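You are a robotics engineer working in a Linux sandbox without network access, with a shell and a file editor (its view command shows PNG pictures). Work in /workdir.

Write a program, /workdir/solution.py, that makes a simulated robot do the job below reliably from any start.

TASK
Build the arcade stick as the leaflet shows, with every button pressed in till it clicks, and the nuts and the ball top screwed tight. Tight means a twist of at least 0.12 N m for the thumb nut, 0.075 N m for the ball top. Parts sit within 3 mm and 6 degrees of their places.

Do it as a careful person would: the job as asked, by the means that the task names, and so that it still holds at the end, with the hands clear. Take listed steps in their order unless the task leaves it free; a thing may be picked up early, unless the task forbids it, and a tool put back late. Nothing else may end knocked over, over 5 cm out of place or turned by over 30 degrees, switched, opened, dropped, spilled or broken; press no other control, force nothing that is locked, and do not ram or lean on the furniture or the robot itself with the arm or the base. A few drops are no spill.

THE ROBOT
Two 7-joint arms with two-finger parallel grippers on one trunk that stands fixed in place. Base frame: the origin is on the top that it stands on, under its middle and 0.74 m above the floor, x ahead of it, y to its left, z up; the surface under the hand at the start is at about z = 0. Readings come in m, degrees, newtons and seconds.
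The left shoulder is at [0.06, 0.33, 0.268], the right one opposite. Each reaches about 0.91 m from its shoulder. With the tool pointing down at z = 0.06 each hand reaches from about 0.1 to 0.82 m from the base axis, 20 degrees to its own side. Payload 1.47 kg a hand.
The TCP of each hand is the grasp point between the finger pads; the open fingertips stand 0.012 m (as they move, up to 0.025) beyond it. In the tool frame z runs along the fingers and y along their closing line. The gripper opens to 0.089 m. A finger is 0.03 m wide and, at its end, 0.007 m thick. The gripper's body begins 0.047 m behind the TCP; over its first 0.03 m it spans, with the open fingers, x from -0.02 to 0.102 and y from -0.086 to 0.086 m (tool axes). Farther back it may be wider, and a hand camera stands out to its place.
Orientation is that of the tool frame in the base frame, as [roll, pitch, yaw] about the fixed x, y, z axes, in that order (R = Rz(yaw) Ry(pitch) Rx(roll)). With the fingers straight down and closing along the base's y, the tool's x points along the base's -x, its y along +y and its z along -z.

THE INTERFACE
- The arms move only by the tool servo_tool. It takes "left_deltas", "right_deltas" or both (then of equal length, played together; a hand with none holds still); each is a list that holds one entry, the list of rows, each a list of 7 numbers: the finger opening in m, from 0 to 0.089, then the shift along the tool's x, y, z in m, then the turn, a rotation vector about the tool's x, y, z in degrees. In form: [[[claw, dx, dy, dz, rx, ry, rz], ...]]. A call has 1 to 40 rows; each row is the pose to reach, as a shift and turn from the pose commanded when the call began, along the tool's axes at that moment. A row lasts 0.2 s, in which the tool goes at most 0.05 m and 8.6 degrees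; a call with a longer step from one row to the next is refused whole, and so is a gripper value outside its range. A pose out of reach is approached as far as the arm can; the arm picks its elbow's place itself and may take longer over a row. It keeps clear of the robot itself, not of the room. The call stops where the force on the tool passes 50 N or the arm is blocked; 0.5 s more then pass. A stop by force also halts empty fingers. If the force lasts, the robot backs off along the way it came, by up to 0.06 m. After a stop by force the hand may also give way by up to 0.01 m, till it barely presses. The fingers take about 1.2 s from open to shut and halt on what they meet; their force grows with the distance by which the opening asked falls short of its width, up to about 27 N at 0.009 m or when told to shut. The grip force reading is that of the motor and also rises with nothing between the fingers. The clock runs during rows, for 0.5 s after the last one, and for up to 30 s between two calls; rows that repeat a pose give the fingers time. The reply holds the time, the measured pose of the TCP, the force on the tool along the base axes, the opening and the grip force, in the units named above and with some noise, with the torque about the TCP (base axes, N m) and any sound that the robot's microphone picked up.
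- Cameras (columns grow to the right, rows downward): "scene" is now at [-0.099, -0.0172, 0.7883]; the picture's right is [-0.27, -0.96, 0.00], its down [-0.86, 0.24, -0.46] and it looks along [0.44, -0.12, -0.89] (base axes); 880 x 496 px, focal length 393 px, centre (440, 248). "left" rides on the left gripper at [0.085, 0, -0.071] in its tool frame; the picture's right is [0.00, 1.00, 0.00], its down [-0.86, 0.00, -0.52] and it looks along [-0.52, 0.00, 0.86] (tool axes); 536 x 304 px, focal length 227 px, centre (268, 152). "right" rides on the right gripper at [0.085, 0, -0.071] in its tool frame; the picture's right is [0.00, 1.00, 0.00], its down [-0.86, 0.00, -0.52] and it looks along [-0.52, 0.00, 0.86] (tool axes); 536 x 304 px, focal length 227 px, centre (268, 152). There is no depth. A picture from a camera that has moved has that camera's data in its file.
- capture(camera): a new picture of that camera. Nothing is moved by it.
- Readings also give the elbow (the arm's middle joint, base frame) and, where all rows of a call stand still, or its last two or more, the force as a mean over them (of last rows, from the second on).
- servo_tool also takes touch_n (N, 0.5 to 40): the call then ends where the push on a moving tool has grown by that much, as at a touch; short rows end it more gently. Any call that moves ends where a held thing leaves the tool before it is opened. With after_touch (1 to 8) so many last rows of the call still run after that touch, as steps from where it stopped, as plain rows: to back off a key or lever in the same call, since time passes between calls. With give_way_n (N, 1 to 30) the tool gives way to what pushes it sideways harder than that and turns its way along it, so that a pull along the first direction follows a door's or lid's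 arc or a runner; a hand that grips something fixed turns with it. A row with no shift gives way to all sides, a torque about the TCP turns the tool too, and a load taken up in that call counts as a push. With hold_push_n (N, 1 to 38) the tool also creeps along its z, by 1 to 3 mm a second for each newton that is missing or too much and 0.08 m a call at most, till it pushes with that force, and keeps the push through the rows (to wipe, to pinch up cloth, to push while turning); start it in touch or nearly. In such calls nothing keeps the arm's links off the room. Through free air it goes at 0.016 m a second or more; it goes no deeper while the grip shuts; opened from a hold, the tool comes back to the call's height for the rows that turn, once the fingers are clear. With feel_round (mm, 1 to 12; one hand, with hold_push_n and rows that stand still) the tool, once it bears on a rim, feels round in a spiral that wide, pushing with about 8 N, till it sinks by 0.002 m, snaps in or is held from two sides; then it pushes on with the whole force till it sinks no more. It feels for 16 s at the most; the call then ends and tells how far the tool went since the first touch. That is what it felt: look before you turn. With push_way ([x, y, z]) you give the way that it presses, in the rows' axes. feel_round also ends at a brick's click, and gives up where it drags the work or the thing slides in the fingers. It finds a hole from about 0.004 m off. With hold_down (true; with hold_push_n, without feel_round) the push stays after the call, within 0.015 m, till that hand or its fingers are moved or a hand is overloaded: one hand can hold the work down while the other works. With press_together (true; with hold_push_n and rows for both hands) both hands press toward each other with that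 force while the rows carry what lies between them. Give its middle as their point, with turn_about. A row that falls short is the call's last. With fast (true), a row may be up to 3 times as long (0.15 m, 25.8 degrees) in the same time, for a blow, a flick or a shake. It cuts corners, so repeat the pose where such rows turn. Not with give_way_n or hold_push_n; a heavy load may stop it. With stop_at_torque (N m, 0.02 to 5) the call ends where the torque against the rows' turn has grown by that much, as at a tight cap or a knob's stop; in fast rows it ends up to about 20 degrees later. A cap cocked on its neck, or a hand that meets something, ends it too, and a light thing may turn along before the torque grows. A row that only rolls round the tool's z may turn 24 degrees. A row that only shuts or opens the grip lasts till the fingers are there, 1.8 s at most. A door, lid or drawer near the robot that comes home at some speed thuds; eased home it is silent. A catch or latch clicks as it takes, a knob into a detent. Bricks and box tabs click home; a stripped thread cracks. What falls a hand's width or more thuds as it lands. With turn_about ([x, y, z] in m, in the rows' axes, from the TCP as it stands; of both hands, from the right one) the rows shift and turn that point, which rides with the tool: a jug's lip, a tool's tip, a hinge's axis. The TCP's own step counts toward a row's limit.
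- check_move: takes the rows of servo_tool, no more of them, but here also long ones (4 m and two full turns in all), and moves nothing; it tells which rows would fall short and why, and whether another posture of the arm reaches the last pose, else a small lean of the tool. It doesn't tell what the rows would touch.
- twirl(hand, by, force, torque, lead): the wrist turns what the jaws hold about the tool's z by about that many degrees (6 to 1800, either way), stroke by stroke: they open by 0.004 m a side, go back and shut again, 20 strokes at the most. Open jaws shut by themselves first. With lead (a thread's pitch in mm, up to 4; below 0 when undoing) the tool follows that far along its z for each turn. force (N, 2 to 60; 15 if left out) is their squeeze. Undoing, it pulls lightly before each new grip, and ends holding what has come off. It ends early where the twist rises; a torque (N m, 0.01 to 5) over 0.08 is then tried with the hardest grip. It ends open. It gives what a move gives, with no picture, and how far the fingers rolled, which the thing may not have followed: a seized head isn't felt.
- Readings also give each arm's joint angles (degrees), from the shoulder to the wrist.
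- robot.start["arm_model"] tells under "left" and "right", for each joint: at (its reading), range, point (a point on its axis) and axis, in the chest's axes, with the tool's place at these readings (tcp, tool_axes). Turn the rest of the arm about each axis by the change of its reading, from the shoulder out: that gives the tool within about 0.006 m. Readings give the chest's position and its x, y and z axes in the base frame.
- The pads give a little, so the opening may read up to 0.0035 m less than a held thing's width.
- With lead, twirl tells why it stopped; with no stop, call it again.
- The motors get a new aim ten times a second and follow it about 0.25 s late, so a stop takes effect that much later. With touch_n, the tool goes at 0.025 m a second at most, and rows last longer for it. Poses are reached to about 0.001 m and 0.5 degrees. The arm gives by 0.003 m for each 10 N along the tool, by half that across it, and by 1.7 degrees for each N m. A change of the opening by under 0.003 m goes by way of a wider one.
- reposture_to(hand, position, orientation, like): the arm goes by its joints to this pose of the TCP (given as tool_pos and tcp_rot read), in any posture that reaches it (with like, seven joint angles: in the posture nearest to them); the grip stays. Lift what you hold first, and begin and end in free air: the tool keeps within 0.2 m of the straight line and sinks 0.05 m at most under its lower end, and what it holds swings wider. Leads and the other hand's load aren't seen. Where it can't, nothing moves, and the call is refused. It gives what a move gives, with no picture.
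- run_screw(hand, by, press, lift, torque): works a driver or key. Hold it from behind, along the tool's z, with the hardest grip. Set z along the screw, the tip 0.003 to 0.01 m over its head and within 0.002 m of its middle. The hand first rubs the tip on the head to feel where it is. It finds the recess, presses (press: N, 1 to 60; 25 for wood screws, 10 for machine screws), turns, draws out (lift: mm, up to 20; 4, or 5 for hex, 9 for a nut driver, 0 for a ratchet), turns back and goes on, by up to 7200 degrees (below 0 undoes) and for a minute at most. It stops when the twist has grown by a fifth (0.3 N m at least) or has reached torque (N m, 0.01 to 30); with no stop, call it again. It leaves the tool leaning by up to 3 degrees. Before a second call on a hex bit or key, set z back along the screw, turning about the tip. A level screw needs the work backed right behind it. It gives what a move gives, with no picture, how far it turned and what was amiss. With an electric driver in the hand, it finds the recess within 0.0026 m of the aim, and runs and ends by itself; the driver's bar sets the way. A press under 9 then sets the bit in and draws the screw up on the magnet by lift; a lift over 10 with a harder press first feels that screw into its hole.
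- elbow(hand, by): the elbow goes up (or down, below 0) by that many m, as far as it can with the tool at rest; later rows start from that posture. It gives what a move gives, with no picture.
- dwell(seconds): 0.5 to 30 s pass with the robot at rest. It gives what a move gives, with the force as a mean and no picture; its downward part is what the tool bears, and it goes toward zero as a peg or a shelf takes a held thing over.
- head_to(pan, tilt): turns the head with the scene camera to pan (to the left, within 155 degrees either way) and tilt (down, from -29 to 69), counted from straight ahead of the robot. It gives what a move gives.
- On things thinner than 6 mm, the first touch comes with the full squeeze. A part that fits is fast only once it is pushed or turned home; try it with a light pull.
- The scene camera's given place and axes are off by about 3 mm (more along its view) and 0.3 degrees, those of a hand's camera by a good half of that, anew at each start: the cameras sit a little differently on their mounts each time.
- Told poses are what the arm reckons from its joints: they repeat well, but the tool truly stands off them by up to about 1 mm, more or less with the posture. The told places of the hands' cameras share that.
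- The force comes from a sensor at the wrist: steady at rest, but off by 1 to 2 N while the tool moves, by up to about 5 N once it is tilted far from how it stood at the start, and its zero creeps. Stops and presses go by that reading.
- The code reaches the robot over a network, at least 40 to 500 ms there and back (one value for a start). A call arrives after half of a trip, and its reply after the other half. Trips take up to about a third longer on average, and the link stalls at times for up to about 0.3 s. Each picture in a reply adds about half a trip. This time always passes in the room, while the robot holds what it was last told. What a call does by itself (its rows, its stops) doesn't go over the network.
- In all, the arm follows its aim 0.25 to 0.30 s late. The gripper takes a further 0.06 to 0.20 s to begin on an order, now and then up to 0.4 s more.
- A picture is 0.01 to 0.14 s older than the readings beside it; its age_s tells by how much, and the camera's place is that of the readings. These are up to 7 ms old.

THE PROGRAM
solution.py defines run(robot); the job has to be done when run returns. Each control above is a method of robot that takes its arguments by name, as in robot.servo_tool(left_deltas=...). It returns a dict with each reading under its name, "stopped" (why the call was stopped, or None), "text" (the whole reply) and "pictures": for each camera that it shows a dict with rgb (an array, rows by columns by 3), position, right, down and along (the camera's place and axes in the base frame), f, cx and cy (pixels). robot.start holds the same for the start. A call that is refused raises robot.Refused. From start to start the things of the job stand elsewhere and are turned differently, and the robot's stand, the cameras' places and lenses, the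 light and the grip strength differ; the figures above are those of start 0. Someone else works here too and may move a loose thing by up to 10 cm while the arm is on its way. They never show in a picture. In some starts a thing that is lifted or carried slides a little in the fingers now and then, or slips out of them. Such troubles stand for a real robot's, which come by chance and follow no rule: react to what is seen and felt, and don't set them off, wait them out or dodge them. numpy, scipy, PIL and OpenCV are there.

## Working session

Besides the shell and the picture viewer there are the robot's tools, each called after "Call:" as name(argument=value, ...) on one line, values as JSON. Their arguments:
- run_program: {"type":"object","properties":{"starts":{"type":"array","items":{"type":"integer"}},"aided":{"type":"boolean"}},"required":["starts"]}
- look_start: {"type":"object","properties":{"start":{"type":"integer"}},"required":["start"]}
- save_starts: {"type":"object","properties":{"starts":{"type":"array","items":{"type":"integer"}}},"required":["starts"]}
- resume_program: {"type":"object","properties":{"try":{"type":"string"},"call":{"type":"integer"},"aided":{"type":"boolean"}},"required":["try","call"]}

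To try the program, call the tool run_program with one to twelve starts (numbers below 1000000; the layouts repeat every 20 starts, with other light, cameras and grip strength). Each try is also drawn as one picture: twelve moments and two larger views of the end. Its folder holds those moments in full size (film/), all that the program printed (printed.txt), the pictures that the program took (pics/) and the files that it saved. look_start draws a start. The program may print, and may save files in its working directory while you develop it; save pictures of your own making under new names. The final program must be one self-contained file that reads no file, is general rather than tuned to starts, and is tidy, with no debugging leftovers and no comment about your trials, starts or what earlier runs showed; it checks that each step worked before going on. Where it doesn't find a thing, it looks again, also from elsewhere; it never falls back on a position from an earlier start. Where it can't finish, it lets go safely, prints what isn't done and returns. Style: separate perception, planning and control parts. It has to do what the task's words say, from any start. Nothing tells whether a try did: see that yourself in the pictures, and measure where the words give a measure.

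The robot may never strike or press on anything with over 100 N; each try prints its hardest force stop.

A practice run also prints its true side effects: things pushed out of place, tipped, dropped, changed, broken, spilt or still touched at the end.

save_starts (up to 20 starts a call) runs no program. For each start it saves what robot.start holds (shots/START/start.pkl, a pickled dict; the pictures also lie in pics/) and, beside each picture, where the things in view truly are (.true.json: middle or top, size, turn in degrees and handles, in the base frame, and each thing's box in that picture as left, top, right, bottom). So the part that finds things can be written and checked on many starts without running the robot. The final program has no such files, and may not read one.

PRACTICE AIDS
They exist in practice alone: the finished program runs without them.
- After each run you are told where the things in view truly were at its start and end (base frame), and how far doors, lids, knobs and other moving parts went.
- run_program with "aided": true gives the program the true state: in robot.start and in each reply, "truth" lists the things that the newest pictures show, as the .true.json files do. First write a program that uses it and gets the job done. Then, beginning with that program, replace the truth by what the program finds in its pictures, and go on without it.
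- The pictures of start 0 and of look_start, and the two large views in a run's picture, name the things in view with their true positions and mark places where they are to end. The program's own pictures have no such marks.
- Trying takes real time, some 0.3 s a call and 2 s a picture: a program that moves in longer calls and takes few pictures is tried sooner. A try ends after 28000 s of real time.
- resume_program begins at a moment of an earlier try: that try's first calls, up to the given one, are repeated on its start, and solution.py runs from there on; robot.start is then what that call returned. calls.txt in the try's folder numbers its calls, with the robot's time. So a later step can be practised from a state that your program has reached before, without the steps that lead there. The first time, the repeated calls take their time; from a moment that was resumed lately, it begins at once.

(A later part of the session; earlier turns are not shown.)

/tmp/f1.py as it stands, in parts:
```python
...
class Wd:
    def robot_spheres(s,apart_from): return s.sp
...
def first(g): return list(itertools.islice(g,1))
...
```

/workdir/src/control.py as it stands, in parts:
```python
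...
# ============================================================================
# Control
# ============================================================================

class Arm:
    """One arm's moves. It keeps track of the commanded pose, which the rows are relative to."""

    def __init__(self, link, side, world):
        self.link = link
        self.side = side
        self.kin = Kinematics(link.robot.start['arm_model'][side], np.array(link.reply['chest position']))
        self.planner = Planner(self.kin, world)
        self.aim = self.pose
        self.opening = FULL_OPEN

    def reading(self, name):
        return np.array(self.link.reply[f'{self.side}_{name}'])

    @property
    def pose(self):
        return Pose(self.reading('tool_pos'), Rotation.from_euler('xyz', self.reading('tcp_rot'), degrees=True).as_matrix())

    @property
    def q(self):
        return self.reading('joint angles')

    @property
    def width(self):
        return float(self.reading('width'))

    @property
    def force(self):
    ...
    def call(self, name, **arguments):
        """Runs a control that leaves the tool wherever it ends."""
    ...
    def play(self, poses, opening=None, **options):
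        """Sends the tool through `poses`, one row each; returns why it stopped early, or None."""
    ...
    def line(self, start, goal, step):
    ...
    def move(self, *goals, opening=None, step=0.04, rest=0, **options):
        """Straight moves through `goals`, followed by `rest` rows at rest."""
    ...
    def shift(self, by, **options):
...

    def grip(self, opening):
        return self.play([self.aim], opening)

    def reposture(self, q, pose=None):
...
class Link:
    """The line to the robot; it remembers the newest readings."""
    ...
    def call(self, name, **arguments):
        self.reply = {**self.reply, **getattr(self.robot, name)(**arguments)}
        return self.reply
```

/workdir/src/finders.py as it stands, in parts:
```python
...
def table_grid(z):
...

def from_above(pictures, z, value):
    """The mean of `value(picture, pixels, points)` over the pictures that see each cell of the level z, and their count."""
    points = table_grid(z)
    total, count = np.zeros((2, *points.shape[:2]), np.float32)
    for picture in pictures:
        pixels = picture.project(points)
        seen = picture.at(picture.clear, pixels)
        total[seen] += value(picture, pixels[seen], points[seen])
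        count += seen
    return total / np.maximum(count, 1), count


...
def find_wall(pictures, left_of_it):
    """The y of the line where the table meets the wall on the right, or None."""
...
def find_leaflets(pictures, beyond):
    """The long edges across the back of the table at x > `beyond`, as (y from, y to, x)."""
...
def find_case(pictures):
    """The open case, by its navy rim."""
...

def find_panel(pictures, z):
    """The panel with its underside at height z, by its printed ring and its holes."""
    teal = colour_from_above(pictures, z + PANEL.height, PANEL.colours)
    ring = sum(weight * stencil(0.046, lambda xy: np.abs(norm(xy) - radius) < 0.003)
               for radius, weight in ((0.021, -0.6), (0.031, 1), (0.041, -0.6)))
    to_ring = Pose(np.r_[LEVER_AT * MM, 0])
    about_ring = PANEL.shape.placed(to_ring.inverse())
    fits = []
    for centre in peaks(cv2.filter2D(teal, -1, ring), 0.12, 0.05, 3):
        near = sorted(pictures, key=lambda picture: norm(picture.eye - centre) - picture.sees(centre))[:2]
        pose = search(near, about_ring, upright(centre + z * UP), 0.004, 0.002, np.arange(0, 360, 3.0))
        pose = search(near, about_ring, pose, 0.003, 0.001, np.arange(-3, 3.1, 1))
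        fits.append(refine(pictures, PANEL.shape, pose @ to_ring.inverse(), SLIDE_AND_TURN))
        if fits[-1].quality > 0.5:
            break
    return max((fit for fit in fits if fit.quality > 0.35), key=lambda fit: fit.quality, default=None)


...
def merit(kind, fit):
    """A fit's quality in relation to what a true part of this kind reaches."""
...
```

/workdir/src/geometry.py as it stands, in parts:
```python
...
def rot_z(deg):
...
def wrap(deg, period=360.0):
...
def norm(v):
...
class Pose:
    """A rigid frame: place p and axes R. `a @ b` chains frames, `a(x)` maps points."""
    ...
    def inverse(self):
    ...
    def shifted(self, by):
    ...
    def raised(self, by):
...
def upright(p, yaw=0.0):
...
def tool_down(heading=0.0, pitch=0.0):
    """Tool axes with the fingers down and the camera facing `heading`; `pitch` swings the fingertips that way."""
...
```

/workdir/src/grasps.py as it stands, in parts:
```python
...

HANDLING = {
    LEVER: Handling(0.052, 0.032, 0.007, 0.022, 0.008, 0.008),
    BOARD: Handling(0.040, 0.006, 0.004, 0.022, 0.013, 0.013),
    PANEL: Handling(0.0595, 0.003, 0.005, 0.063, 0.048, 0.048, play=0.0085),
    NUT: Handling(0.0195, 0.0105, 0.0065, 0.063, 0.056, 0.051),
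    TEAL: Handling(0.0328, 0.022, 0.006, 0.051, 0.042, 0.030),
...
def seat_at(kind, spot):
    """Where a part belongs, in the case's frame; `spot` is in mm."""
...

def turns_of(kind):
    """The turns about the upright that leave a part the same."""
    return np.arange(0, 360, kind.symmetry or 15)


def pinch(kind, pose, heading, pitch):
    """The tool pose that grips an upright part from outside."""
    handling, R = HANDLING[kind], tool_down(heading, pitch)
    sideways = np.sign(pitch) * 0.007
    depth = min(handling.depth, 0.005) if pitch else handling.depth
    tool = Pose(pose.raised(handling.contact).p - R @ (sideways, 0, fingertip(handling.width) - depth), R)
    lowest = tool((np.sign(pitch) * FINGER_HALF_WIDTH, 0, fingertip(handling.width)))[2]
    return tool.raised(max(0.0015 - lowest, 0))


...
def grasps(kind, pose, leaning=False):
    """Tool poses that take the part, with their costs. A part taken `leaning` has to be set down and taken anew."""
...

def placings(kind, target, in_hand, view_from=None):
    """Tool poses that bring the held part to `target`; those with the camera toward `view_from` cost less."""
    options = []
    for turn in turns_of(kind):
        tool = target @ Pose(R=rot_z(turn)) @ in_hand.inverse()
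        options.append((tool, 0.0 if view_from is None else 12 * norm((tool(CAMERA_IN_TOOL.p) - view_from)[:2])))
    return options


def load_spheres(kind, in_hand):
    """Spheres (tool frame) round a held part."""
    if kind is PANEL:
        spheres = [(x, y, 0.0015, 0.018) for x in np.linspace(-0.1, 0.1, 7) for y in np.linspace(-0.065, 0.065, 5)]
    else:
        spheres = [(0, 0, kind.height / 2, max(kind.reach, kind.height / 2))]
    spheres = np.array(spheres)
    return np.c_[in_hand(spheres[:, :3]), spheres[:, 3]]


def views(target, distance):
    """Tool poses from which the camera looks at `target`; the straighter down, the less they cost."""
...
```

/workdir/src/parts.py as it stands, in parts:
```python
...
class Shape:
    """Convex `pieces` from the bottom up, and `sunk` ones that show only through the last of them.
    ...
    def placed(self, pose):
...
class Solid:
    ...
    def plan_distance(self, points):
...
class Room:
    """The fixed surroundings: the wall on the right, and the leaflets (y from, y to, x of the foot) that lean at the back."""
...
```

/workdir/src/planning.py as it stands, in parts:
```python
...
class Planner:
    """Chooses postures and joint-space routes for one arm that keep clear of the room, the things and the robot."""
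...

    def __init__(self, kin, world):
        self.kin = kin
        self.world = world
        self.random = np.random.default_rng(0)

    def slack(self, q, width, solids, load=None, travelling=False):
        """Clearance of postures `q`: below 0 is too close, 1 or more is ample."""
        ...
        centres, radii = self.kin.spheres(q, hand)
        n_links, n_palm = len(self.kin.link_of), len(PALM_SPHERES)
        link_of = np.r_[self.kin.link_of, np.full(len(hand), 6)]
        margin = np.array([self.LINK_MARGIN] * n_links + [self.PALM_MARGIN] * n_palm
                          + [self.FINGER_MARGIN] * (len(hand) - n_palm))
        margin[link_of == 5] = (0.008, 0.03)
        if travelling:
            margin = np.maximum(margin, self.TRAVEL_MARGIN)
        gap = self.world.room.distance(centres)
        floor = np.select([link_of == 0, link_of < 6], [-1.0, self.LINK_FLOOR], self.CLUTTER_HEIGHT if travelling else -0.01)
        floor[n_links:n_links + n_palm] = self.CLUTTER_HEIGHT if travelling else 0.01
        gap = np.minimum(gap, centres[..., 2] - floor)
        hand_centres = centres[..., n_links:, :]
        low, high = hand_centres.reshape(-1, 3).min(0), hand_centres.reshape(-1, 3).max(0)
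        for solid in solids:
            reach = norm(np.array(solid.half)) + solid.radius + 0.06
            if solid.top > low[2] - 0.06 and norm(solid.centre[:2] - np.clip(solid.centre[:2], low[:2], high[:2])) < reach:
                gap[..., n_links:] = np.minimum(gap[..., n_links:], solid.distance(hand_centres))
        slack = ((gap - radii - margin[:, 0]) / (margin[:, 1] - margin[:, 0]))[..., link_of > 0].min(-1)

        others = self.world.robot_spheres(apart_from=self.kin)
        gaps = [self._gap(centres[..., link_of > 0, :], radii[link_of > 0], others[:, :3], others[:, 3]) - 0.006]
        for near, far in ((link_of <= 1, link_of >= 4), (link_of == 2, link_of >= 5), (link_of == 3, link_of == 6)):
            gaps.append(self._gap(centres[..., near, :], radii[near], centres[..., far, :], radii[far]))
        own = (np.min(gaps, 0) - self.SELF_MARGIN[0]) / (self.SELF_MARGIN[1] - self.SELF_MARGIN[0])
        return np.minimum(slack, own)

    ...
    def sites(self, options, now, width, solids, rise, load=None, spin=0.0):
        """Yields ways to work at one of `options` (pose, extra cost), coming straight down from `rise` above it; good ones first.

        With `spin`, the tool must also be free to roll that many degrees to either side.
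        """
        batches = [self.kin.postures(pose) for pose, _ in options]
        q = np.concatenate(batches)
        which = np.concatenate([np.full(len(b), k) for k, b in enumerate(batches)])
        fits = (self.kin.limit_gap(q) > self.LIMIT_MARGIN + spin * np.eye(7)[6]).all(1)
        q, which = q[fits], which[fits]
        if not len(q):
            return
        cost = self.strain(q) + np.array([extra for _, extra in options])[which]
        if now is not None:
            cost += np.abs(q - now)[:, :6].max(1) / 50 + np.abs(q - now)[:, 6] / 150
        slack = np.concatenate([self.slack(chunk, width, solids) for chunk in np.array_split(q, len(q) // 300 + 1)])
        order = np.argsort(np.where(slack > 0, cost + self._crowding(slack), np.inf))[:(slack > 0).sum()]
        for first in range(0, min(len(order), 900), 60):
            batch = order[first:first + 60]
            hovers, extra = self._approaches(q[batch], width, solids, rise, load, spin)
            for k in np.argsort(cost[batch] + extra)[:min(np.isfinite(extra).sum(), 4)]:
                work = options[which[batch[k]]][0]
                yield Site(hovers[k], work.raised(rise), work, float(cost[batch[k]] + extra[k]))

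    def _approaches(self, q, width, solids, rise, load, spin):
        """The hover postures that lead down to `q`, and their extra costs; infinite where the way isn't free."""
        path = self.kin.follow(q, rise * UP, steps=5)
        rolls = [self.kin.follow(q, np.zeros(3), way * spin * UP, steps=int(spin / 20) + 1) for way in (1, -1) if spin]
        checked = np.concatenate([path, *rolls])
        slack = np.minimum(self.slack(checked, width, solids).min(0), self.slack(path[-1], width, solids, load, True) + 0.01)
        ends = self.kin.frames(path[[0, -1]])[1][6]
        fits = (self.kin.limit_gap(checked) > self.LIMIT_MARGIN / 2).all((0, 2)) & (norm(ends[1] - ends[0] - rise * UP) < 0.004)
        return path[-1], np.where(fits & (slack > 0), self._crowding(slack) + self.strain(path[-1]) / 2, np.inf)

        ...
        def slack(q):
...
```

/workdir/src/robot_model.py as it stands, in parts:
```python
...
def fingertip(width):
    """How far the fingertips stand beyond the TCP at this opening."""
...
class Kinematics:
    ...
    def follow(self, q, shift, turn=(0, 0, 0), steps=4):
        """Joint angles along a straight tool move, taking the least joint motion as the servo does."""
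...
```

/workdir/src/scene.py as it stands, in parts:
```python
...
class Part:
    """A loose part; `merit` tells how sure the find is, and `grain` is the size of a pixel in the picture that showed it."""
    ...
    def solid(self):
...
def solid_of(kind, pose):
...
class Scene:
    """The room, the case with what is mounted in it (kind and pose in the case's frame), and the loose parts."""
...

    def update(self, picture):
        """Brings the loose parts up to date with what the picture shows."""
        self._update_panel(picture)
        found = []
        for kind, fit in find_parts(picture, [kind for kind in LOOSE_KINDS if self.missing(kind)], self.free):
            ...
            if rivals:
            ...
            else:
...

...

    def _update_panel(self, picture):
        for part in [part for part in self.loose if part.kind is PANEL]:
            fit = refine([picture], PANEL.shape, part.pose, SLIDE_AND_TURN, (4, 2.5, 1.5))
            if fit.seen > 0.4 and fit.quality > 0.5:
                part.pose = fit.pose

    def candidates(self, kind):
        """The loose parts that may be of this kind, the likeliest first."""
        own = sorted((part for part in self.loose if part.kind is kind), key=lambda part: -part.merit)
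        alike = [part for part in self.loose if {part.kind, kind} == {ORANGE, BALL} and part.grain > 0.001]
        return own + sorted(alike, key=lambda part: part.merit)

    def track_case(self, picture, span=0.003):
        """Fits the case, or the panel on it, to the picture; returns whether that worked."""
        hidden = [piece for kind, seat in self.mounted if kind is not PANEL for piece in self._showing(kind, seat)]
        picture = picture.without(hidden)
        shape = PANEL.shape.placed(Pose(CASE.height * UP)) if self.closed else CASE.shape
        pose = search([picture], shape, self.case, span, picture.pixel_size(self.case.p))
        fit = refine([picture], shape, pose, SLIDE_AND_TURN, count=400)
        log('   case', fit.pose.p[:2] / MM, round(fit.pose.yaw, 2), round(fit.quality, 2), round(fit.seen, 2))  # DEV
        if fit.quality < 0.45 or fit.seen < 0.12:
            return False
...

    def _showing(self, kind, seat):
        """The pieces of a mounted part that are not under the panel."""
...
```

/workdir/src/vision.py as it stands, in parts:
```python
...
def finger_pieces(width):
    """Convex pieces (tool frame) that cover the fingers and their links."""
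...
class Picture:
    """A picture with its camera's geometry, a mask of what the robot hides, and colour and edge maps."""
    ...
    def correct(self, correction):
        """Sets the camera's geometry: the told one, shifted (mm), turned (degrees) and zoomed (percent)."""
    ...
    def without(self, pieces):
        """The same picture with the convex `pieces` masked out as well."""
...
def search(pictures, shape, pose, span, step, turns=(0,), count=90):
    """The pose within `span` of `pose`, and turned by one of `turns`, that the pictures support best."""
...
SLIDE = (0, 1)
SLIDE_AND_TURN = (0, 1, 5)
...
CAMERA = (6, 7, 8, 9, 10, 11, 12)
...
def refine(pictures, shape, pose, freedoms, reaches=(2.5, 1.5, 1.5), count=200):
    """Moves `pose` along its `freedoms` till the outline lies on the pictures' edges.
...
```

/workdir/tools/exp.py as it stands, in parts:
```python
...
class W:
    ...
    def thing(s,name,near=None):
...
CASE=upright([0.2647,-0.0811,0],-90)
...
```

```bash
cd /workdir && python3 - <<'E'
s=open('src/planning.py').read()
s=s.replace('''    def __init__(self, kin, world):
        self.kin = kin
        self.world = world
''','''    def __init__(self, kin, scene, rest_of_robot):
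        self.kin = kin
        self.scene = scene
        self.rest_of_robot = rest_of_robot
''').replace("self.world.room","self.scene.room").replace("others = self.world.robot_spheres(apart_from=self.kin)","others = self.rest_of_robot")
s=s.replace('''    def _approaches(self''','''    def can_sink(self, q, shift, width, solids):
        """Whether the tool can go on from posture `q` by `shift`, sideways first and then straight down."""
        above = self.kin.follow(q, shift * (1, 1, 0), steps=1)[-1]
        return self.slack(self.kin.follow(above, shift * UP, steps=5), width, solids).min() > -0.15

    def _approaches(self''')
open('src/planning.py','w').write(s)
s=open('src/control.py').read()
s=s.replace("# Control\n","# Control: the arms\n")
s=s.replace("def __init__(self, link, side, world):","def __init__(self, link, side):").replace("        self.planner = Planner(self.kin, world)\n","")
s=s.replace('''    def grip(self, opening):''','''    def roll(self, degrees, lead=0.0):
        """Poses that turn the tool about its z and advance it by `lead` per turn."""
        count = int(np.ceil(abs(degrees) / 23)) or 1
        return [self.aim @ Pose((0, 0, lead * angle / 360), rot_z(angle)) for angle in np.linspace(0, degrees, count + 1)[1:]]

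    def grip(self, opening):''')
s=s.replace('''        self.reply = {**self.reply, **getattr(self.robot, name)(**arguments)}
''','''        self.reply = {**self.reply, **getattr(self.robot, name)(**arguments)}
        self.calls = getattr(self, 'calls', 0) + 1  # DEV
        extra = [l for l in self.reply['text'].split('\\n') if not l.startswith(('left_', 'right_', 'chest', 'head', 'time', 'left j', 'right j', 'taken'))]  # DEV
        if name != 'capture' and any(extra): log('     #', self.calls, name, self.reply['time'], extra, np.array(self.reply['right_force']))  # DEV
''')
open('src/control.py','w').write(s)
s=open('src/finders.py').read()
s=s.replace('''def find_panel(pictures, z):
    """The panel with its underside at height z, by its printed ring and its holes."""
''','''def find_panel(pictures):
    """The loose panel, on its rest or on the table, by its printed ring and its holes."""
    z = STAND_HEIGHT[PANEL]
''').replace('''    return max((fit for fit in fits if fit.quality > 0.35), key=lambda fit: fit.quality, default=None)
''','''    fits += [refine(pictures, PANEL.shape, fit.pose.raised(-z), SLIDE_AND_TURN, (8, 5, 2.5, 1.5)) for fit in fits]
    return max((fit for fit in fits if fit.quality > 0.35 and fit.seen > 0.1), key=lambda fit: fit.quality, default=None)
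''')
open('src/finders.py','w').write(s)
s=open('src/scene.py').read()
i=s.index("    def _update_panel"); j=s.index("    def candidates")
s=s[:i]+'''    def _update_panel(self, picture):
        for part in self.candidates(PANEL):
            fit = refine([picture], PANEL.shape, part.pose, SLIDE_AND_TURN, (4, 2.5, 1.5))
            if fit.seen > 0.45 and fit.quality < 0.3:
                self.loose.remove(part)
            elif fit.seen > 0.45:
                part.pose = fit.pose
        if not self.closed and not self.candidates(PANEL):
            self.add_panel(find_panel([picture]))

    def add_panel(self, fit):
        if fit is not None:
            self.loose = [part for part in self.loose if part.kind is not PANEL] + [Part(PANEL, fit.pose, fit.quality, 0.001)]

    def take(self, part):
        """Notes that a part has been lifted; its stand stays."""
        self.loose = [other for other in self.loose if other is not part]
        if part.kind in STAND_HEIGHT and part.pose.p[2] > 0.005:
            self.stands.append(solid_of(part.kind, part.pose))

'''+s[j:]
s=s.replace("    def update(self, picture):","    def update(self, picture, held=None):").replace("        self._update_panel(picture)\n","        if held is not PANEL:\n            self._update_panel(picture)\n")
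s=s.replace('''    def _showing(self, kind, seat):''','''    def sits(self, picture, kind, seat):
        """Whether the picture shows a part of this kind in its seat."""
        shape = Shape(self._showing(kind, seat), kind.shape.contrast)
        others = [piece for other in self.mounted if other[0] is SLEEVE for piece in self._showing(*other)]
        fit = refine([picture.without(others if kind is WASHER else [])], shape, Pose(), SLIDE, (4, 2.5, 1.5))
        log('   sits', kind.name, fit.pose.p[:2] / MM, round(fit.quality, 2), round(fit.seen, 2))  # DEV
        return fit.quality > 0.3 and norm(fit.pose.p) < 0.0025

    def _showing(self, kind, seat):''')
open('src/scene.py','w').write(s)
E
cat > src/skills.py <<'E'
from control import *
# ============================================================================
# Control: the skills of the working hand
# ============================================================================

class Trouble(Exception):
    """A step did not work out."""


@dataclass
class Load:
    """The part in the hand, and its pose in the tool frame."""
    kind: Kind
    in_hand: Pose


@dataclass
class Thread:
    """A screwed part's pitch (m), its squeeze while it is run down, and the twists (N m) to ask for, best first."""
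    lead: float
    squeeze: float
    twists: tuple


THREADS = {NUT: Thread(0.0008, 0.0045, (0.19, 0.16)), BALL: Thread(0.001, 0.004, (0.14, 0.11))}


class Worker:
    """The right hand with its camera: goes places, looks, takes parts and puts them in."""

    CARRY_HEIGHT = 0.13
    PICK_RISE = 0.095
    STROKE = 160.0
    SHUT = 0.004

    def __init__(self, link, scene, arm, idle_arm):
        self.link = link
        self.scene = scene
        self.arm = arm
        self.idle_arm = idle_arm
        self.planner = Planner(arm.kin, scene, np.vstack([HEAD_POLE, idle_arm.spheres()]))
        self.correction = np.zeros(7)
        self.load = None

    # ---- looking ----

    def picture(self):
        self.link.call('dwell', seconds=0.5)
        shot = self.link.call('capture', camera=self.arm.side)['pictures'][self.arm.side]
        links = self.arm.spheres()[:len(self.arm.kin.link_of)]
        fingers = [self.arm.pose(piece) for piece in finger_pieces(self.arm.width)]
        log('  picture', self.link.calls, self.link.reply['time'], self.arm.pose.p / MM, self.arm.q.round())  # DEV
        dump(self, shot)  # DEV
        return Picture(shot, self.correction, np.vstack([self.planner.rest_of_robot, links]), fingers)

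    def picture_from(self, target, distance):
        self.visit(views(np.asarray(target, float), distance), self.arm.width, 0.0)
        return self.picture()

    def calibrate(self, panel):
        """Finds how the camera truly sits on the hand, from pictures of the panel taken while the tool rolls."""
        spots = [panel.pose((x, y, 0.13)) for x in (-0.03, 0.03) for y in (-0.03, 0.03)]
        self.visit([(Pose(p, tool_down(heading)), 0.0) for p in spots for heading in range(0, 360, 30)], FULL_OPEN, 0.0, spin=110)
        pictures = []
        for turn in (-110, 110, 110):
            self.arm.play(self.arm.roll(turn), FULL_OPEN)
            pictures.append(self.picture())
        self.arm.play(self.arm.roll(-110))
        fit = find_panel(pictures)
        if fit is not None:
            fit = refine(pictures, PANEL.shape, fit.pose, SLIDE_AND_TURN + CAMERA, (5, 3, 2, 1.5, 1.5), count=400)
            log('calibration', pictures[0].correction, fit.pose.p / MM, fit.pose.yaw, fit.quality, fit.seen)  # DEV
        if fit is None or fit.quality < 0.55:
            self.scene.loose.remove(panel)
            raise Trouble('the panel was not seen well enough to set the camera by')
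        self.correction = pictures[0].correction
        self.scene.add_panel(fit)

    # ---- going places ----

    def plan(self, options, width, rise, spin=0.0, without=None):
        """The best site among `options` that there is a route to, and that route; or None."""
        load = self.load and load_spheres(self.load.kind, self.load.in_hand)
        sites = self.planner.sites(options, self.arm.q, width, self.scene.solids(without), rise, load, spin)
        for site in itertools.islice(sites, 8):
            route = self.planner.route(self.arm.q, site.q, max(width, self.arm.width), self.scene.solids(), load)
            if route is not None:
                return site, route
        return None

    def travel(self, site, route):
        for q in route:
            self.check(self.arm.reposture(q, site.hover if q is route[-1] else None))
        return site

    def visit(self, options, width, rise, spin=0.0):
        """Goes to hover over one of the tool poses in `options`."""
        plan = self.plan(options, width, rise, spin)
        if plan is None:
            raise Trouble('there is no free way to the place')
        return self.travel(*plan)

    def check(self, stopped):
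        """Makes sure that a move through free air ended well and that the load is still there."""
        if self.load and abs(self.arm.width - HANDLING[self.load.kind].width) > 0.005:
            kind, self.load = self.load.kind, None
            raise Trouble(f'the {kind.name} slipped out of the fingers')
        if stopped:
            raise Trouble(f'the arm was stopped: {stopped}')

    def rise_to(self, height):
        """Lifts the tool straight up till the TCP is at `height`."""
        if height > self.arm.aim.p[2]:
            self.check(self.arm.shift((height - self.arm.aim.p[2]) * UP, step=0.025))

    def sink(self, goal, free, touch):
        """Goes over `goal`, then down: briskly till `free` above it, and on by feel. Returns the height that is left."""
        above = goal.raised(self.arm.aim.p[2] - goal.p[2])
        self.check(self.arm.move(above, goal.raised(min(free, above.p[2] - goal.p[2])), step=0.02))
        self.arm.move(goal, step=0.004, touch_n=touch)
        return self.arm.pose.p[2] - goal.p[2]

    # ---- taking and setting down ----

    def approach(self, part):
        """Hovers over the part with the fingers ready; returns the site and whether the grasp leans, or None."""
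        handling = HANDLING[part.kind]
        opening = handling.width + handling.play
        for leaning in (False, True):
            plan = self.plan(grasps(part.kind, part.pose, leaning), opening, self.PICK_RISE, without=part)
            if plan is not None:
                site = self.travel(*plan)
                self.arm.grip(opening)
                log(' approach', part.kind.name, part.pose.p / MM, 'leaning' * leaning, round(site.cost, 1))  # DEV
                return site, leaning
        return None

    def take(self, part, site):
        """Looks at the part from the site and lifts it; returns False if it isn't there as expected."""
        kind, handling, expected = part.kind, HANDLING[part.kind], part.pose
        picture = self.picture()
        self.scene.update(picture)
        near = [other for other in self.scene.loose if other.kind is kind and norm(other.pose.p - expected.p) < 0.012]
        if not near:
            log('   not there')  # DEV
            return False
        part = near[0]
        fit = refine([picture], kind.shape, part.pose, SLIDE_AND_TURN if kind.symmetry else SLIDE, (5, 2.5, 1.5, 1.5))
        turn = float(wrap(fit.pose.yaw - expected.yaw, kind.symmetry)) if kind.symmetry else 0.0
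        goal = upright(fit.pose.p, turn) @ Pose(-expected.p) @ site.work
        log('   seen', fit.pose.p / MM, round(turn, 1), round(fit.quality, 2), round(fit.seen, 2), truth(self, kind, fit.pose))  # DEV
        if merit(kind, fit) < 0.5:
            self.scene.loose.remove(part)
            return False
        if abs(turn) > 12 or not self.planner.can_sink(self.arm.q, goal.p - site.hover.p, self.arm.opening, self.scene.solids(part)):
            log('   replan')  # DEV
            return False
        goal = goal.shifted(self.arm.aim.p - self.arm.pose.p)
        if self.sink(goal, kind.height - handling.contact + handling.depth + 0.01, 5) < 0.003:
            self.arm.grip(handling.width - 0.012)
            log('   grip', self.arm.width, (self.arm.pose.p - goal.p) / MM)  # DEV
            if abs(self.arm.width - handling.width) < 0.003:
                self.load = Load(kind, self.arm.pose.inverse() @ upright(fit.pose.p, expected.yaw + turn))
                self.scene.take(part)
            else:
                self.arm.grip(handling.width + handling.play)
        self.rise_to(site.hover.p[2])
        return self.load is not None

    def release(self, play):
        kind, self.load = self.load.kind, None
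        self.arm.grip(HANDLING[kind].width + play)

    def set_down(self):
        """Stands the held part on a free spot of the table."""
        kind, in_hand = self.load.kind, self.load.in_hand
        handling = HANDLING[kind]
        for _ in range(3):
            spots = free_spots(self.scene, kind, self.arm.pose.p)
            options = [(tool, cost) for spot, cost in spots for tool, _ in placings(kind, spot, in_hand, step=30)]
            site = self.visit(options, handling.width + handling.play, self.PICK_RISE)
            picture = self.picture()
            self.scene.update(picture.without(self.load_pieces()), kind)
            spot = site.work @ in_hand
            if room_at(self.scene, spot.p) > kind.reach + 0.01:
                break
        else:
            raise Trouble('there is no free spot on the table')
        self.sink(site.work.raised(-0.002), 0.014, 3)
        spot = self.arm.pose @ in_hand
        self.release(handling.play)
        self.scene.loose.append(Part(kind, upright(spot.p * (1, 1, 0), spot.yaw), 2.0, 0.002))
        self.rise_to(site.hover.p[2])

    def load_pieces(self):
        return self.load.kind.shape.placed(self.arm.pose @ self.load.in_hand).pieces

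    # ---- putting in ----

    def sight_load(self, picture):
        """Measures how the part lies in the fingers."""
        kind, tool = self.load.kind, self.arm.pose
        pose = search([picture], kind.shape, tool @ self.load.in_hand, 0.005, 0.0006)
        fit = refine([picture], kind.shape, pose, SLIDE_AND_TURN if kind.symmetry else SLIDE, count=300)
        log('   held', ((tool.inverse() @ fit.pose).p - self.load.in_hand.p) / MM, fit.pose.p / MM, round(fit.pose.yaw, 1), round(fit.quality, 2), round(fit.seen, 2), truth(self, kind, fit.pose))  # DEV
        if fit.quality > 0.3:
            self.load.in_hand = tool.inverse() @ fit.pose

    def sight_case(self, picture):
        if not self.scene.track_case(picture.without(self.load_pieces()) if self.load else picture):
            raise Trouble('the case is not where it was')

    def insert(self, seat):
        """Lowers the held part into its seat, as far as it goes in the fingers."""
        kind = self.load.kind
        handling = HANDLING[kind]
        entry = seat.raised(handling.enters - handling.seat)
        if kind is PANEL:
            self.peek_past_panel(entry)
        options = placings(kind, self.scene.case @ entry, self.load.in_hand, view_from=self.scene.case.p)
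        spin = self.STROKE / 2 if kind in THREADS else 0.0
        site = self.visit(options, handling.width + (0.009 if spin else 0.002), self.CARRY_HEIGHT - handling.enters, spin)
        log(' insert', kind.name, round(site.cost, 1))  # DEV
        for _ in range(3):
            picture = self.picture()
            self.sight_load(picture)
            if kind is not PANEL:
                self.sight_case(picture)
            held, target = self.arm.pose @ self.load.in_hand, self.scene.case @ entry
            turn = float(wrap(target.yaw - held.yaw, kind.symmetry)) if kind.symmetry else 0.0
            goal = upright(target.p, turn) @ Pose(-held.p) @ self.arm.aim
            if self.lower_in(goal, handling):
                return site
            self.rise_to(site.hover.p[2])
        raise Trouble(f'the {kind.name} does not go in')

    def peek_past_panel(self, entry):
        """The held panel hides the case from above, so the case is looked at from beside it."""
        shifts = [(0, 0.11, 0), (0, -0.11, 0), (0.12, 0, 0)]
        options = [(self.scene.case @ entry.shifted(shift) @ self.load.in_hand.inverse(), 0.0) for shift in shifts]
        self.visit([(tool.raised(self.CARRY_HEIGHT - entry.p[2]), cost) for tool, cost in options], self.arm.width, 0.0)
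        self.sight_case(self.picture())

    def lower_in(self, goal, handling):
        """Sinks the part to `goal`; where it catches on a rim, feels round for the way in."""
        beyond = 0.001
        left = self.sink(goal.raised(-beyond), handling.meets - handling.enters + beyond + 0.007, 3) - beyond
        for _ in range(2):
            log('   left', round(left / MM, 1), (self.arm.pose.p - goal.p)[:2] / MM, truth(self, self.load.kind, self.arm.pose @ self.load.in_hand))  # DEV
            self.check(None)
            if left < 0.0025:
                return True
            self.arm.play([self.arm.aim] * 2, hold_push_n=8, feel_round=4, push_way=(-UP @ self.arm.aim.R).tolist())
            left = self.arm.pose.p[2] - goal.p[2]
            if left > 0.0025:
                self.arm.shift(-(left + beyond) * UP, step=0.004, touch_n=4)
                left = self.arm.pose.p[2] - goal.p[2]
        return left < 0.0025

    def press(self, seat):
        """Presses the button that rests in its hole with the shut fingers till it clicks."""
        top = (self.scene.case @ seat).raised(TEAL.height).p
        over = Pose(np.r_[self.arm.aim.p[:2], top[2] + fingertip(self.SHUT)], self.arm.aim.R)
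        self.check(self.arm.move(over.raised(0.02), step=0.02))
        self.arm.grip(self.SHUT)
        for force in (7, 14, 25):
            self.sink(over.raised(-0.012), 0.019, force)
            heard = self.link.heard
            log('   press', force, heard, (self.arm.pose.p - over.p) / MM)  # DEV
            self.check(self.arm.move(over.raised(0.007), step=0.01))
            if 'snap' in heard or 'click' in heard:
                return
        raise Trouble('the button did not click')

    def screw(self, kind):
        """Runs the part down its thread stroke by stroke, then tightens it."""
        handling, thread = HANDLING[kind], THREADS[kind]
        loose, travel = handling.width + 0.009, handling.enters - handling.seat
        lowest, rolled = self.arm.aim.p[2] - travel, 0.0
        self.load = None
        for _ in range(int(1.7 * travel / thread.lead * 360 / self.STROKE)):
            self.check(self.arm.play([self.arm.aim, *self.arm.roll(-self.STROKE / 2 - rolled)], loose))
            self.arm.grip(handling.width - thread.squeeze)
            if abs(self.arm.width - handling.width) > 0.003:
                raise Trouble(f'the {kind.name} is not between the fingers')
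            before = self.arm.aim
            stopped = self.arm.play(self.arm.roll(self.STROKE, thread.lead * (before.p[2] > lowest)), stop_at_torque=0.06)
            rolled = (before.inverse() @ self.arm.aim).yaw - self.STROKE / 2
            if stopped:
                break
        else:
            raise Trouble(f'the {kind.name} does not take on its thread')
        log('   strokes', _ + 1, round(rolled), (self.arm.pose.p[2] - lowest) / MM, truth(self, kind, self.arm.pose))  # DEV
        for twist in thread.twists:
            self.check(self.arm.play([self.arm.aim, *self.arm.roll(-self.STROKE / 4 - rolled)], loose))
            before = self.arm.aim
            reply = self.arm.call('twirl', by=60, force=15, torque=twist, lead=thread.lead / MM)
            rolled = (before.inverse() @ self.arm.aim).yaw - self.STROKE / 4
            self.arm.grip(loose)
            if 'rose to the torque' in reply['text']:
                return
        raise Trouble(f'the {kind.name} did not get tight')
E
cat > src/job.py <<'E'
from skills import *
# ============================================================================
# Control: the job
# ============================================================================

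STEPS = ([(LEVER, LEVER_AT), (BOARD, BOARD_AT), (PANEL, (0, 0))] + [(NUT, stud) for stud in STUDS]
         + [(kind, hole) for kind, holes in ((TEAL, TEAL_HOLES), (ORANGE, ORANGE_HOLES), (WHITE, WHITE_HOLES)) for hole in holes]
         + [(SLEEVE, LEVER_AT), (WASHER, LEVER_AT), (BALL, LEVER_AT)])
BUTTONS = (TEAL, ORANGE, WHITE)


class Job:
    """Surveys the table and mounts the parts in the leaflet's order."""

    IDLE_POSTURE = np.array([-25.0, -30, 0, 125, 0, 85, 0])
    ATTEMPTS = 4

    def __init__(self, robot):
        self.link = Link(robot)
        self.arm, self.idle_arm = Arm(self.link, 'right'), Arm(self.link, 'left')
        spheres = self.arm.spheres()
        nearest_wall = min((spheres[:, 1] - spheres[:, 3]).min() - 0.005, self.arm.kin.shoulder[1] - 0.15)
        self.scene = Scene(Room(nearest_wall, [(-1.0, 1.0, 0.48)]))
        self.worker = None

    def run(self):
        try:
            self.park_idle_arm()
            self.persist(self.survey)
            for kind, spot in STEPS:
                log('STEP', kind.name, spot, self.link.calls, self.link.reply['time'])  # DEV
                self.persist(self.mount, kind, seat_at(kind, spot))
            print('The arcade stick is built.')
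        except (Trouble, self.link.robot.Refused) as trouble:
            left = ', '.join(kind.name for kind, _ in STEPS[len(self.scene.mounted):])
            print(f'Stopped because {trouble}. Not done: {left}.')
        self.withdraw()

    def persist(self, step, *arguments):
        """Runs a step, and again after what went wrong has been cleared up."""
        for attempts_left in reversed(range(self.ATTEMPTS)):
            try:
                return step(*arguments)
            except (Trouble, self.link.robot.Refused) as trouble:
                log('TROUBLE', trouble, self.link.calls)  # DEV
                print('trouble:', trouble, self.link.calls)  # DEV
                if not attempts_left or STOP_AT_TROUBLE:  # DEV
                    raise  # DEV
                if not attempts_left:
                    raise
                self.worker.rise_to(0.17)

    # ---- finding things ----

    def park_idle_arm(self):
        planner = Planner(self.idle_arm.kin, self.scene, np.vstack([HEAD_POLE, self.arm.spheres()]))
        for q in planner.route(self.idle_arm.q, self.IDLE_POSTURE, FULL_OPEN, self.scene.solids()) or [self.IDLE_POSTURE]:
            self.idle_arm.reposture(q)
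        self.worker = Worker(self.link, self.scene, self.arm, self.idle_arm)

    def survey(self):
        """Finds the wall, the leaflets and the case, sets the camera by the panel, and maps the parts."""
        self.arm.grip(Worker.SHUT)
        pictures = self.find_room()
        pictures += list(self.sweep())
        self.scene.room.leaflets = find_leaflets(pictures, 0.45) or self.scene.room.leaflets
        case, panel = find_case(pictures), find_panel(pictures)
        if case is None or panel is None:
            raise Trouble('the case and the panel were not both found')
        self.scene.case, self.scene.loose = case.pose, []
        self.scene.add_panel(panel)
        self.worker.calibrate(self.scene.loose[0])
        for picture in pictures:
            picture.correct(self.worker.correction)
        self.scene.case = refine(pictures, CASE.shape, case.pose, SLIDE_AND_TURN).pose
        for picture in pictures:
            self.scene.update(picture, PANEL)
        log('room', self.scene.room.wall_y, np.array(self.scene.room.leaflets).tolist(), 'case', self.scene.case.p / MM, self.scene.case.yaw)  # DEV
        for kind in LOOSE_KINDS: log('  ', kind.name, kind.count, [(*(p.pose.p[:2] / MM).round().astype(int).tolist(), round(p.merit, 2)) for p in self.scene.loose if p.kind is kind])  # DEV

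    def find_room(self):
        pictures, beyond = [], self.arm.kin.shoulder[1] - 0.09
        for y, distance in ((-0.3, 0.45), (-0.5, 0.5)):
            pictures.append(self.worker.picture_from((0.33, y, 0), distance))
            wall = find_wall(pictures, beyond)
            if wall is not None:
                break
        self.scene.room = Room(-0.85 if wall is None else wall, find_leaflets(pictures, 0.45) or self.scene.room.leaflets)
        return pictures

    def sweep(self, shift=0.0):
        """Yields pictures that cover the table from the wall to the far side of the kit."""
        rows = self.scene.room.wall_y + np.array([0.61, 0.375, 0.14]) + shift
        for x, y in [(0.4 - shift, y) for y in rows] + [(0.14 + shift, y) for y in rows[::-1]]:
            plan = self.worker.plan(views(np.array([x, y, 0]), 0.29), self.arm.width, 0.0)
            if plan is not None:
                self.worker.travel(*plan)
                yield self.worker.picture()

    def look_for(self, kind):
        """Looks the table over, if need be a second time from other places, till a part of this kind shows."""
        self.arm.grip(Worker.SHUT)
        for picture in itertools.chain(self.sweep(0.05), self.sweep()):
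            self.scene.update(picture)
            if self.scene.candidates(kind):
                return
        raise Trouble(f'no {kind.name} is to be seen')

    # ---- mounting ----

    def fetch(self, kind):
        """Ends with a part of this kind held the way it is put in."""
        for _ in range(8):
            if not self.scene.candidates(kind):
                self.look_for(kind)
            for part in self.scene.candidates(kind):
                reached = self.worker.approach(part)
                if reached is not None:
                    break
            else:
                raise Trouble(f'no {kind.name} can be reached')
            site, leaning = reached
            if part.kind is not kind:
                self.scene.update(self.worker.picture())
            elif self.worker.take(part, site):
                if not leaning:
                    return
                self.worker.set_down()
        raise Trouble(f'the {kind.name} could not be taken')

    def mount(self, kind, seat):
        worker = self.worker
        if worker.load is None:
            self.fetch(kind)
        site = worker.insert(seat)
        if kind in THREADS:
            worker.screw(kind)
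        else:
            worker.release(0.005 if kind is BOARD else 0.007)
        if kind in BUTTONS:
            worker.press(seat)
        worker.rise_to(site.hover.p[2])
        picture = worker.picture()
        self.scene.mounted.append((kind, seat))
        if not (self.scene.track_case(picture) and (kind is PANEL or self.scene.sits(picture, kind, seat))):
            log('   DOUBT', truth(worker, kind, self.scene.case @ seat))  # DEV
        self.scene.update(picture)

    def withdraw(self):
        """Leaves the hand empty and high above the work."""
        try:
            if self.worker.load is not None:
                self.worker.set_down()
            self.worker.rise_to(0.2)
        except (Trouble, self.link.robot.Refused) as trouble:
            print(f'The hand could not withdraw: {trouble}.')


def run(robot):
    Job(robot).run()
E
python3 - <<'E'
s=open('/workdir/src/control.py').read()
s+='''
    @property
    def heard(self):
        """What the microphone picked up during the last call."""
        return ' '.join(line for line in self.reply['text'].splitlines() if line.startswith('heard'))
'''
s+='''STOP_AT_TROUBLE = False  # DEV
def truth(worker, kind, pose):  # DEV
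    things = [t for t in worker.link.reply.get('truth') or [] if t['name'].endswith(kind.name)]  # DEV
    if not things: return ''  # DEV
    t = min(things, key=lambda t: norm(np.array(t['centre'][:2]) - pose.p[:2]))  # DEV
    return f"TRUE {(np.array(t['centre']) * 1000).round().astype(int).tolist()} yaw {t.get('yaw')} tilt {t.get('tilt')} z {t.get('foot_top_z')}"  # DEV
def dump(worker, shot):  # DEV
    import pickle  # DEV
    state = dict(reply={k: v for k, v in worker.link.reply.items() if k not in ('pictures', 'text')}, correction=worker.correction, rest=worker.planner.rest_of_robot, spheres=worker.arm.spheres()[:len(worker.arm.kin.link_of)],  # DEV
                 case=worker.scene.case and (worker.scene.case.p, worker.scene.case.R), room=(worker.scene.room.wall_y, worker.scene.room.leaflets), load=worker.load and (worker.load.kind.name, worker.load.in_hand.p, worker.load.in_hand.R),  # DEV
                 mounted=[(k.name, s.p) for k, s in worker.scene.mounted], loose=[(p.kind.name, p.pose.p, p.pose.R, p.merit, p.grain) for p in worker.scene.loose], stands=[vars(s) for s in worker.scene.stands])  # DEV
    with open('states.pkl', 'ab') as out: pickle.dump((worker.link.calls, state), out)  # DEV
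'''
open('/workdir/src/control.py','w').write(s)
s=open('/workdir/src/grasps.py').read()
i=s.index("def turns_of"); j=s.index("def pinch")
s=s[:i]+s[j:]
s=s.replace("def placings(kind, target, in_hand, view_from=None):","def placings(kind, target, in_hand, view_from=None, step=15):").replace("for turn in turns_of(kind):","for turn in np.arange(0, 360, kind.symmetry or step):")
s=s.replace('''def load_spheres(''','''def room_at(scene, points):
    """How far these places on the table are from the nearest thing."""
    solids = scene.solids() + [solid_of(CASE, scene.case)]
    return np.min([scene.room.distance(points * (1, 1, 0))] + [solid.plan_distance(points) for solid in solids], 0)


def free_spots(scene, kind, near):
    """Poses on the table where a part can be stood and taken from straight above, with their costs."""
    points = table_grid(0.0)[::6, ::6].reshape(-1, 3)
    points = points[(points[:, 0] > 0.13) & (points[:, 0] < 0.47) & (points[:, 1] > scene.room.wall_y + 0.15)]
    points = points[norm(points[:, :2] - WORKING_BASE) > 0.2]
    cost = 150 * np.maximum(kind.reach + 0.04 - room_at(scene, points), 0) + 3 * norm((points - near)[:, :2])
    spots = []
    for k in np.argsort(cost):
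        if len(spots) < 3 and all(norm(points[k] - spot.p) > 0.06 for spot, _ in spots):
            spots += [(upright(points[k]), cost[k])]
    turns = np.arange(0, kind.symmetry, 45) if kind.symmetry else [0]
    return [(upright(spot.p, turn), cost) for spot, cost in spots for turn in turns]


def load_spheres(''')
s=s.replace("HANDLING = {","WORKING_BASE = np.array([0.06, -0.33])\nHANDLING = {")
open('/workdir/src/grasps.py','w').write(s)
E
cat > tools/build.py <<'E'
"""build.py [dev] : concatenates src into solution.py; without 'dev' strips the DEV lines."""
import sys,re
dev='dev' in sys.argv
order='geometry robot_model parts vision finders scene planning grasps control skills job'.split()
head='"""Builds the arcade stick with the right arm, guided by its hand camera and its sense of touch."""\n'
out=[]
for name in order:
    lines=open(f'/workdir/src/{name}.py').read().split('\n')
    lines=[l for l in lines if not re.match(r'from (%s) import \*'%'|'.join(order),l)]
    if not dev: lines=[l for l in lines if not l.rstrip().endswith('# DEV')]
    out.append('\n'.join(lines).strip('\n'))
text=head+'\n\n\n'.join(out)+'\n'
for a in sys.argv[1:]:
    if a.endswith('.py'): text+='\n\n'+open(a).read()
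compile(text,'solution.py','exec')
open('/workdir/solution.py','w').write(text); print(len(text.split('\n')),'lines')
E
sed -i 's/^STOP_AT_TROUBLE = False/STOP_AT_TROUBLE = False/' src/control.py; python3 tools/build.py dev && python3 -c "import solution" && python3 -m pyflakes solution.py 2>&1 | head
```

```text
1836 lines
python3.13: No module named pyflakes
```

Call:
run_program(starts=[40,42], aided=true)

```text
start 40: the program ran to its end; ended at 227 s after 120 calls; force stops 0; side effects: stick panel is still touched; picture: runs/019_start40/film.png
truly, at the start (base frame, m): encoder board middle [0.477, 0.232, 0.006], turned 29.0 degrees; lever unit middle [0.443, -0.051, 0.042], turned 17.0 degrees; control panel middle [0.283, 0.132, 0.014], turned 3.0 degrees; shaft sleeve middle [0.459, 0.006, 0.019], turned 106.0 degrees; dust washer middle [0.46, 0.071, 0.011], turned 83.0 degrees; thumb nut middle [0.379, -0.039, 0.008], turned -54.0 degrees; thumb nut middle [0.072, -0.153, 0.008], turned 117.0 degrees; thumb nut middle [0.458, -0.175, 0.008], turned -7.0 degrees; thumb nut middle [0.447, -0.38, 0.008], turned 82.0 degrees; orange button middle [0.405, -0.195, 0.014], turned -50.0 degrees; orange button middle [0.339, -0.371, 0.014], turned 128.0 degrees; teal button middle [0.317, -0.244, 0.014], turned -13.0 degrees; teal button middle [0.117, -0.216, 0.014], turned -159.0 degrees; teal button middle [0.218, -0.304, 0.014], turned 118.0 degrees; white button middle [0.149, -0.055, 0.014], turned 134.0 degrees; white button middle [0.259, -0.235, 0.014], turned -132.0 degrees
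truly, at the end (base frame, m): encoder board middle [0.295, -0.12, 0.019], turned -90.0 degrees; lever unit middle [0.259, -0.021, 0.05], turned -90.0 degrees; control panel middle [0.533, -0.213, 0.243], turned -126.0 degrees; shaft sleeve middle [0.459, 0.006, 0.019], turned 106.0 degrees; dust washer middle [0.46, 0.071, 0.011], turned 83.0 degrees; thumb nut middle [0.379, -0.039, 0.008], turned -54.0 degrees; thumb nut middle [0.072, -0.153, 0.008], turned 117.0 degrees; thumb nut middle [0.458, -0.175, 0.008], turned -7.0 degrees; thumb nut middle [0.447, -0.38, 0.008], turned 82.0 degrees; orange button middle [0.283, -0.449, 0.014], turned -98.0 degrees; orange button middle [0.405, -0.195, 0.014], turned -50.0 degrees; orange button middle [0.339, -0.371, 0.014], turned 128.0 degrees; teal button middle [0.317, -0.244, 0.014], turned -13.0 degrees; teal button middle [0.117, -0.216, 0.014], turned -159.0 degrees; teal button middle [0.218, -0.304, 0.014], turned 118.0 degrees; white button middle [0.149, -0.055, 0.014], turned 134.0 degrees
trouble: the case is not where it was 105
trouble: it found no way there; nothing moved 110
trouble: it found no way there; nothing moved 116
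trouble: it found no way there; nothing moved 116
Stopped because it found no way there; nothing moved. Not done: panel, thumb nut, thumb nut, thumb nut, thumb nut, teal button, teal button, teal button, orange button, orange button, orange button, white button, white button, white button, shaft sleeve, dust washer, ball top.
The hand could not withdraw: it found no way there; nothing moved.

start 42: the program ran to its end; ended at 93 s after 55 calls; force stops 0; side effects: none; picture: runs/019_start42/film.png
truly, at the start (base frame, m): encoder board middle [0.478, -0.355, 0.006], turned 58.0 degrees; lever unit middle [0.419, -0.246, 0.042], turned -180.0 degrees; control panel middle [0.224, -0.145, 0.014], turned 2.0 degrees; shaft sleeve middle [0.501, -0.682, 0.019], turned -95.0 degrees; dust washer middle [0.399, -0.172, 0.011], turned 83.0 degrees; thumb nut middle [0.422, -0.488, 0.008], turned -49.0 degrees; thumb nut middle [0.409, -0.577, 0.008], turned -176.0 degrees; thumb nut middle [0.409, -0.725, 0.008], turned 112.0 degrees; thumb nut middle [0.463, -0.461, 0.008], turned 11.0 degrees; orange button middle [0.323, -0.719, 0.014], turned 92.0 degrees; orange button middle [0.291, -0.629, 0.014], turned -143.0 degrees; orange button middle [0.202, -0.723, 0.014], turned 25.0 degrees; teal button middle [0.2, -0.642, 0.014], turned -86.0 degrees; teal button middle [0.007, -0.629, 0.014], turned -70.0 degrees; teal button middle [0.124, -0.677, 0.014], turned 138.0 degrees; white button middle [0.155, -0.272, 0.014], turned 99.0 degrees
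truly, at the end (base frame, m): encoder board middle [0.478, -0.355, 0.006], turned 58.0 degrees; lever unit middle [0.441, -0.24, 0.042], turned 180.0 degrees; control panel middle [0.224, -0.145, 0.014], turned 2.0 degrees; shaft sleeve middle [0.501, -0.682, 0.019], turned -95.0 degrees; dust washer middle [0.399, -0.172, 0.011], turned 83.0 degrees; thumb nut middle [0.422, -0.488, 0.008], turned -49.0 degrees; thumb nut middle [0.409, -0.577, 0.008], turned -176.0 degrees; thumb nut middle [0.409, -0.725, 0.008], turned 112.0 degrees; thumb nut middle [0.463, -0.461, 0.008], turned 11.0 degrees; orange button middle [0.323, -0.719, 0.014], turned 92.0 degrees; orange button middle [0.291, -0.629, 0.014], turned -143.0 degrees; orange button middle [0.202, -0.723, 0.014], turned 25.0 degrees; teal button middle [0.2, -0.642, 0.014], turned -86.0 degrees; teal button middle [0.007, -0.629, 0.014], turned -70.0 degrees; teal button middle [0.124, -0.677, 0.014], turned 138.0 degrees; white button middle [0.155, -0.272, 0.014], turned 99.0 degrees
trouble: it found no way there; nothing moved 43
trouble: it found no way there; nothing moved 43
trouble: it found no way there; nothing moved 43
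trouble: it found no way there; nothing moved 43
Stopped because it found no way there; nothing moved. Not done: lever unit, encoder board, panel, thumb nut, thumb nut, thumb nut, thumb nut, teal button, teal button, teal button, orange button, orange button, orange button, white button, white button, white button, shaft sleeve, dust washer, ball top.
```

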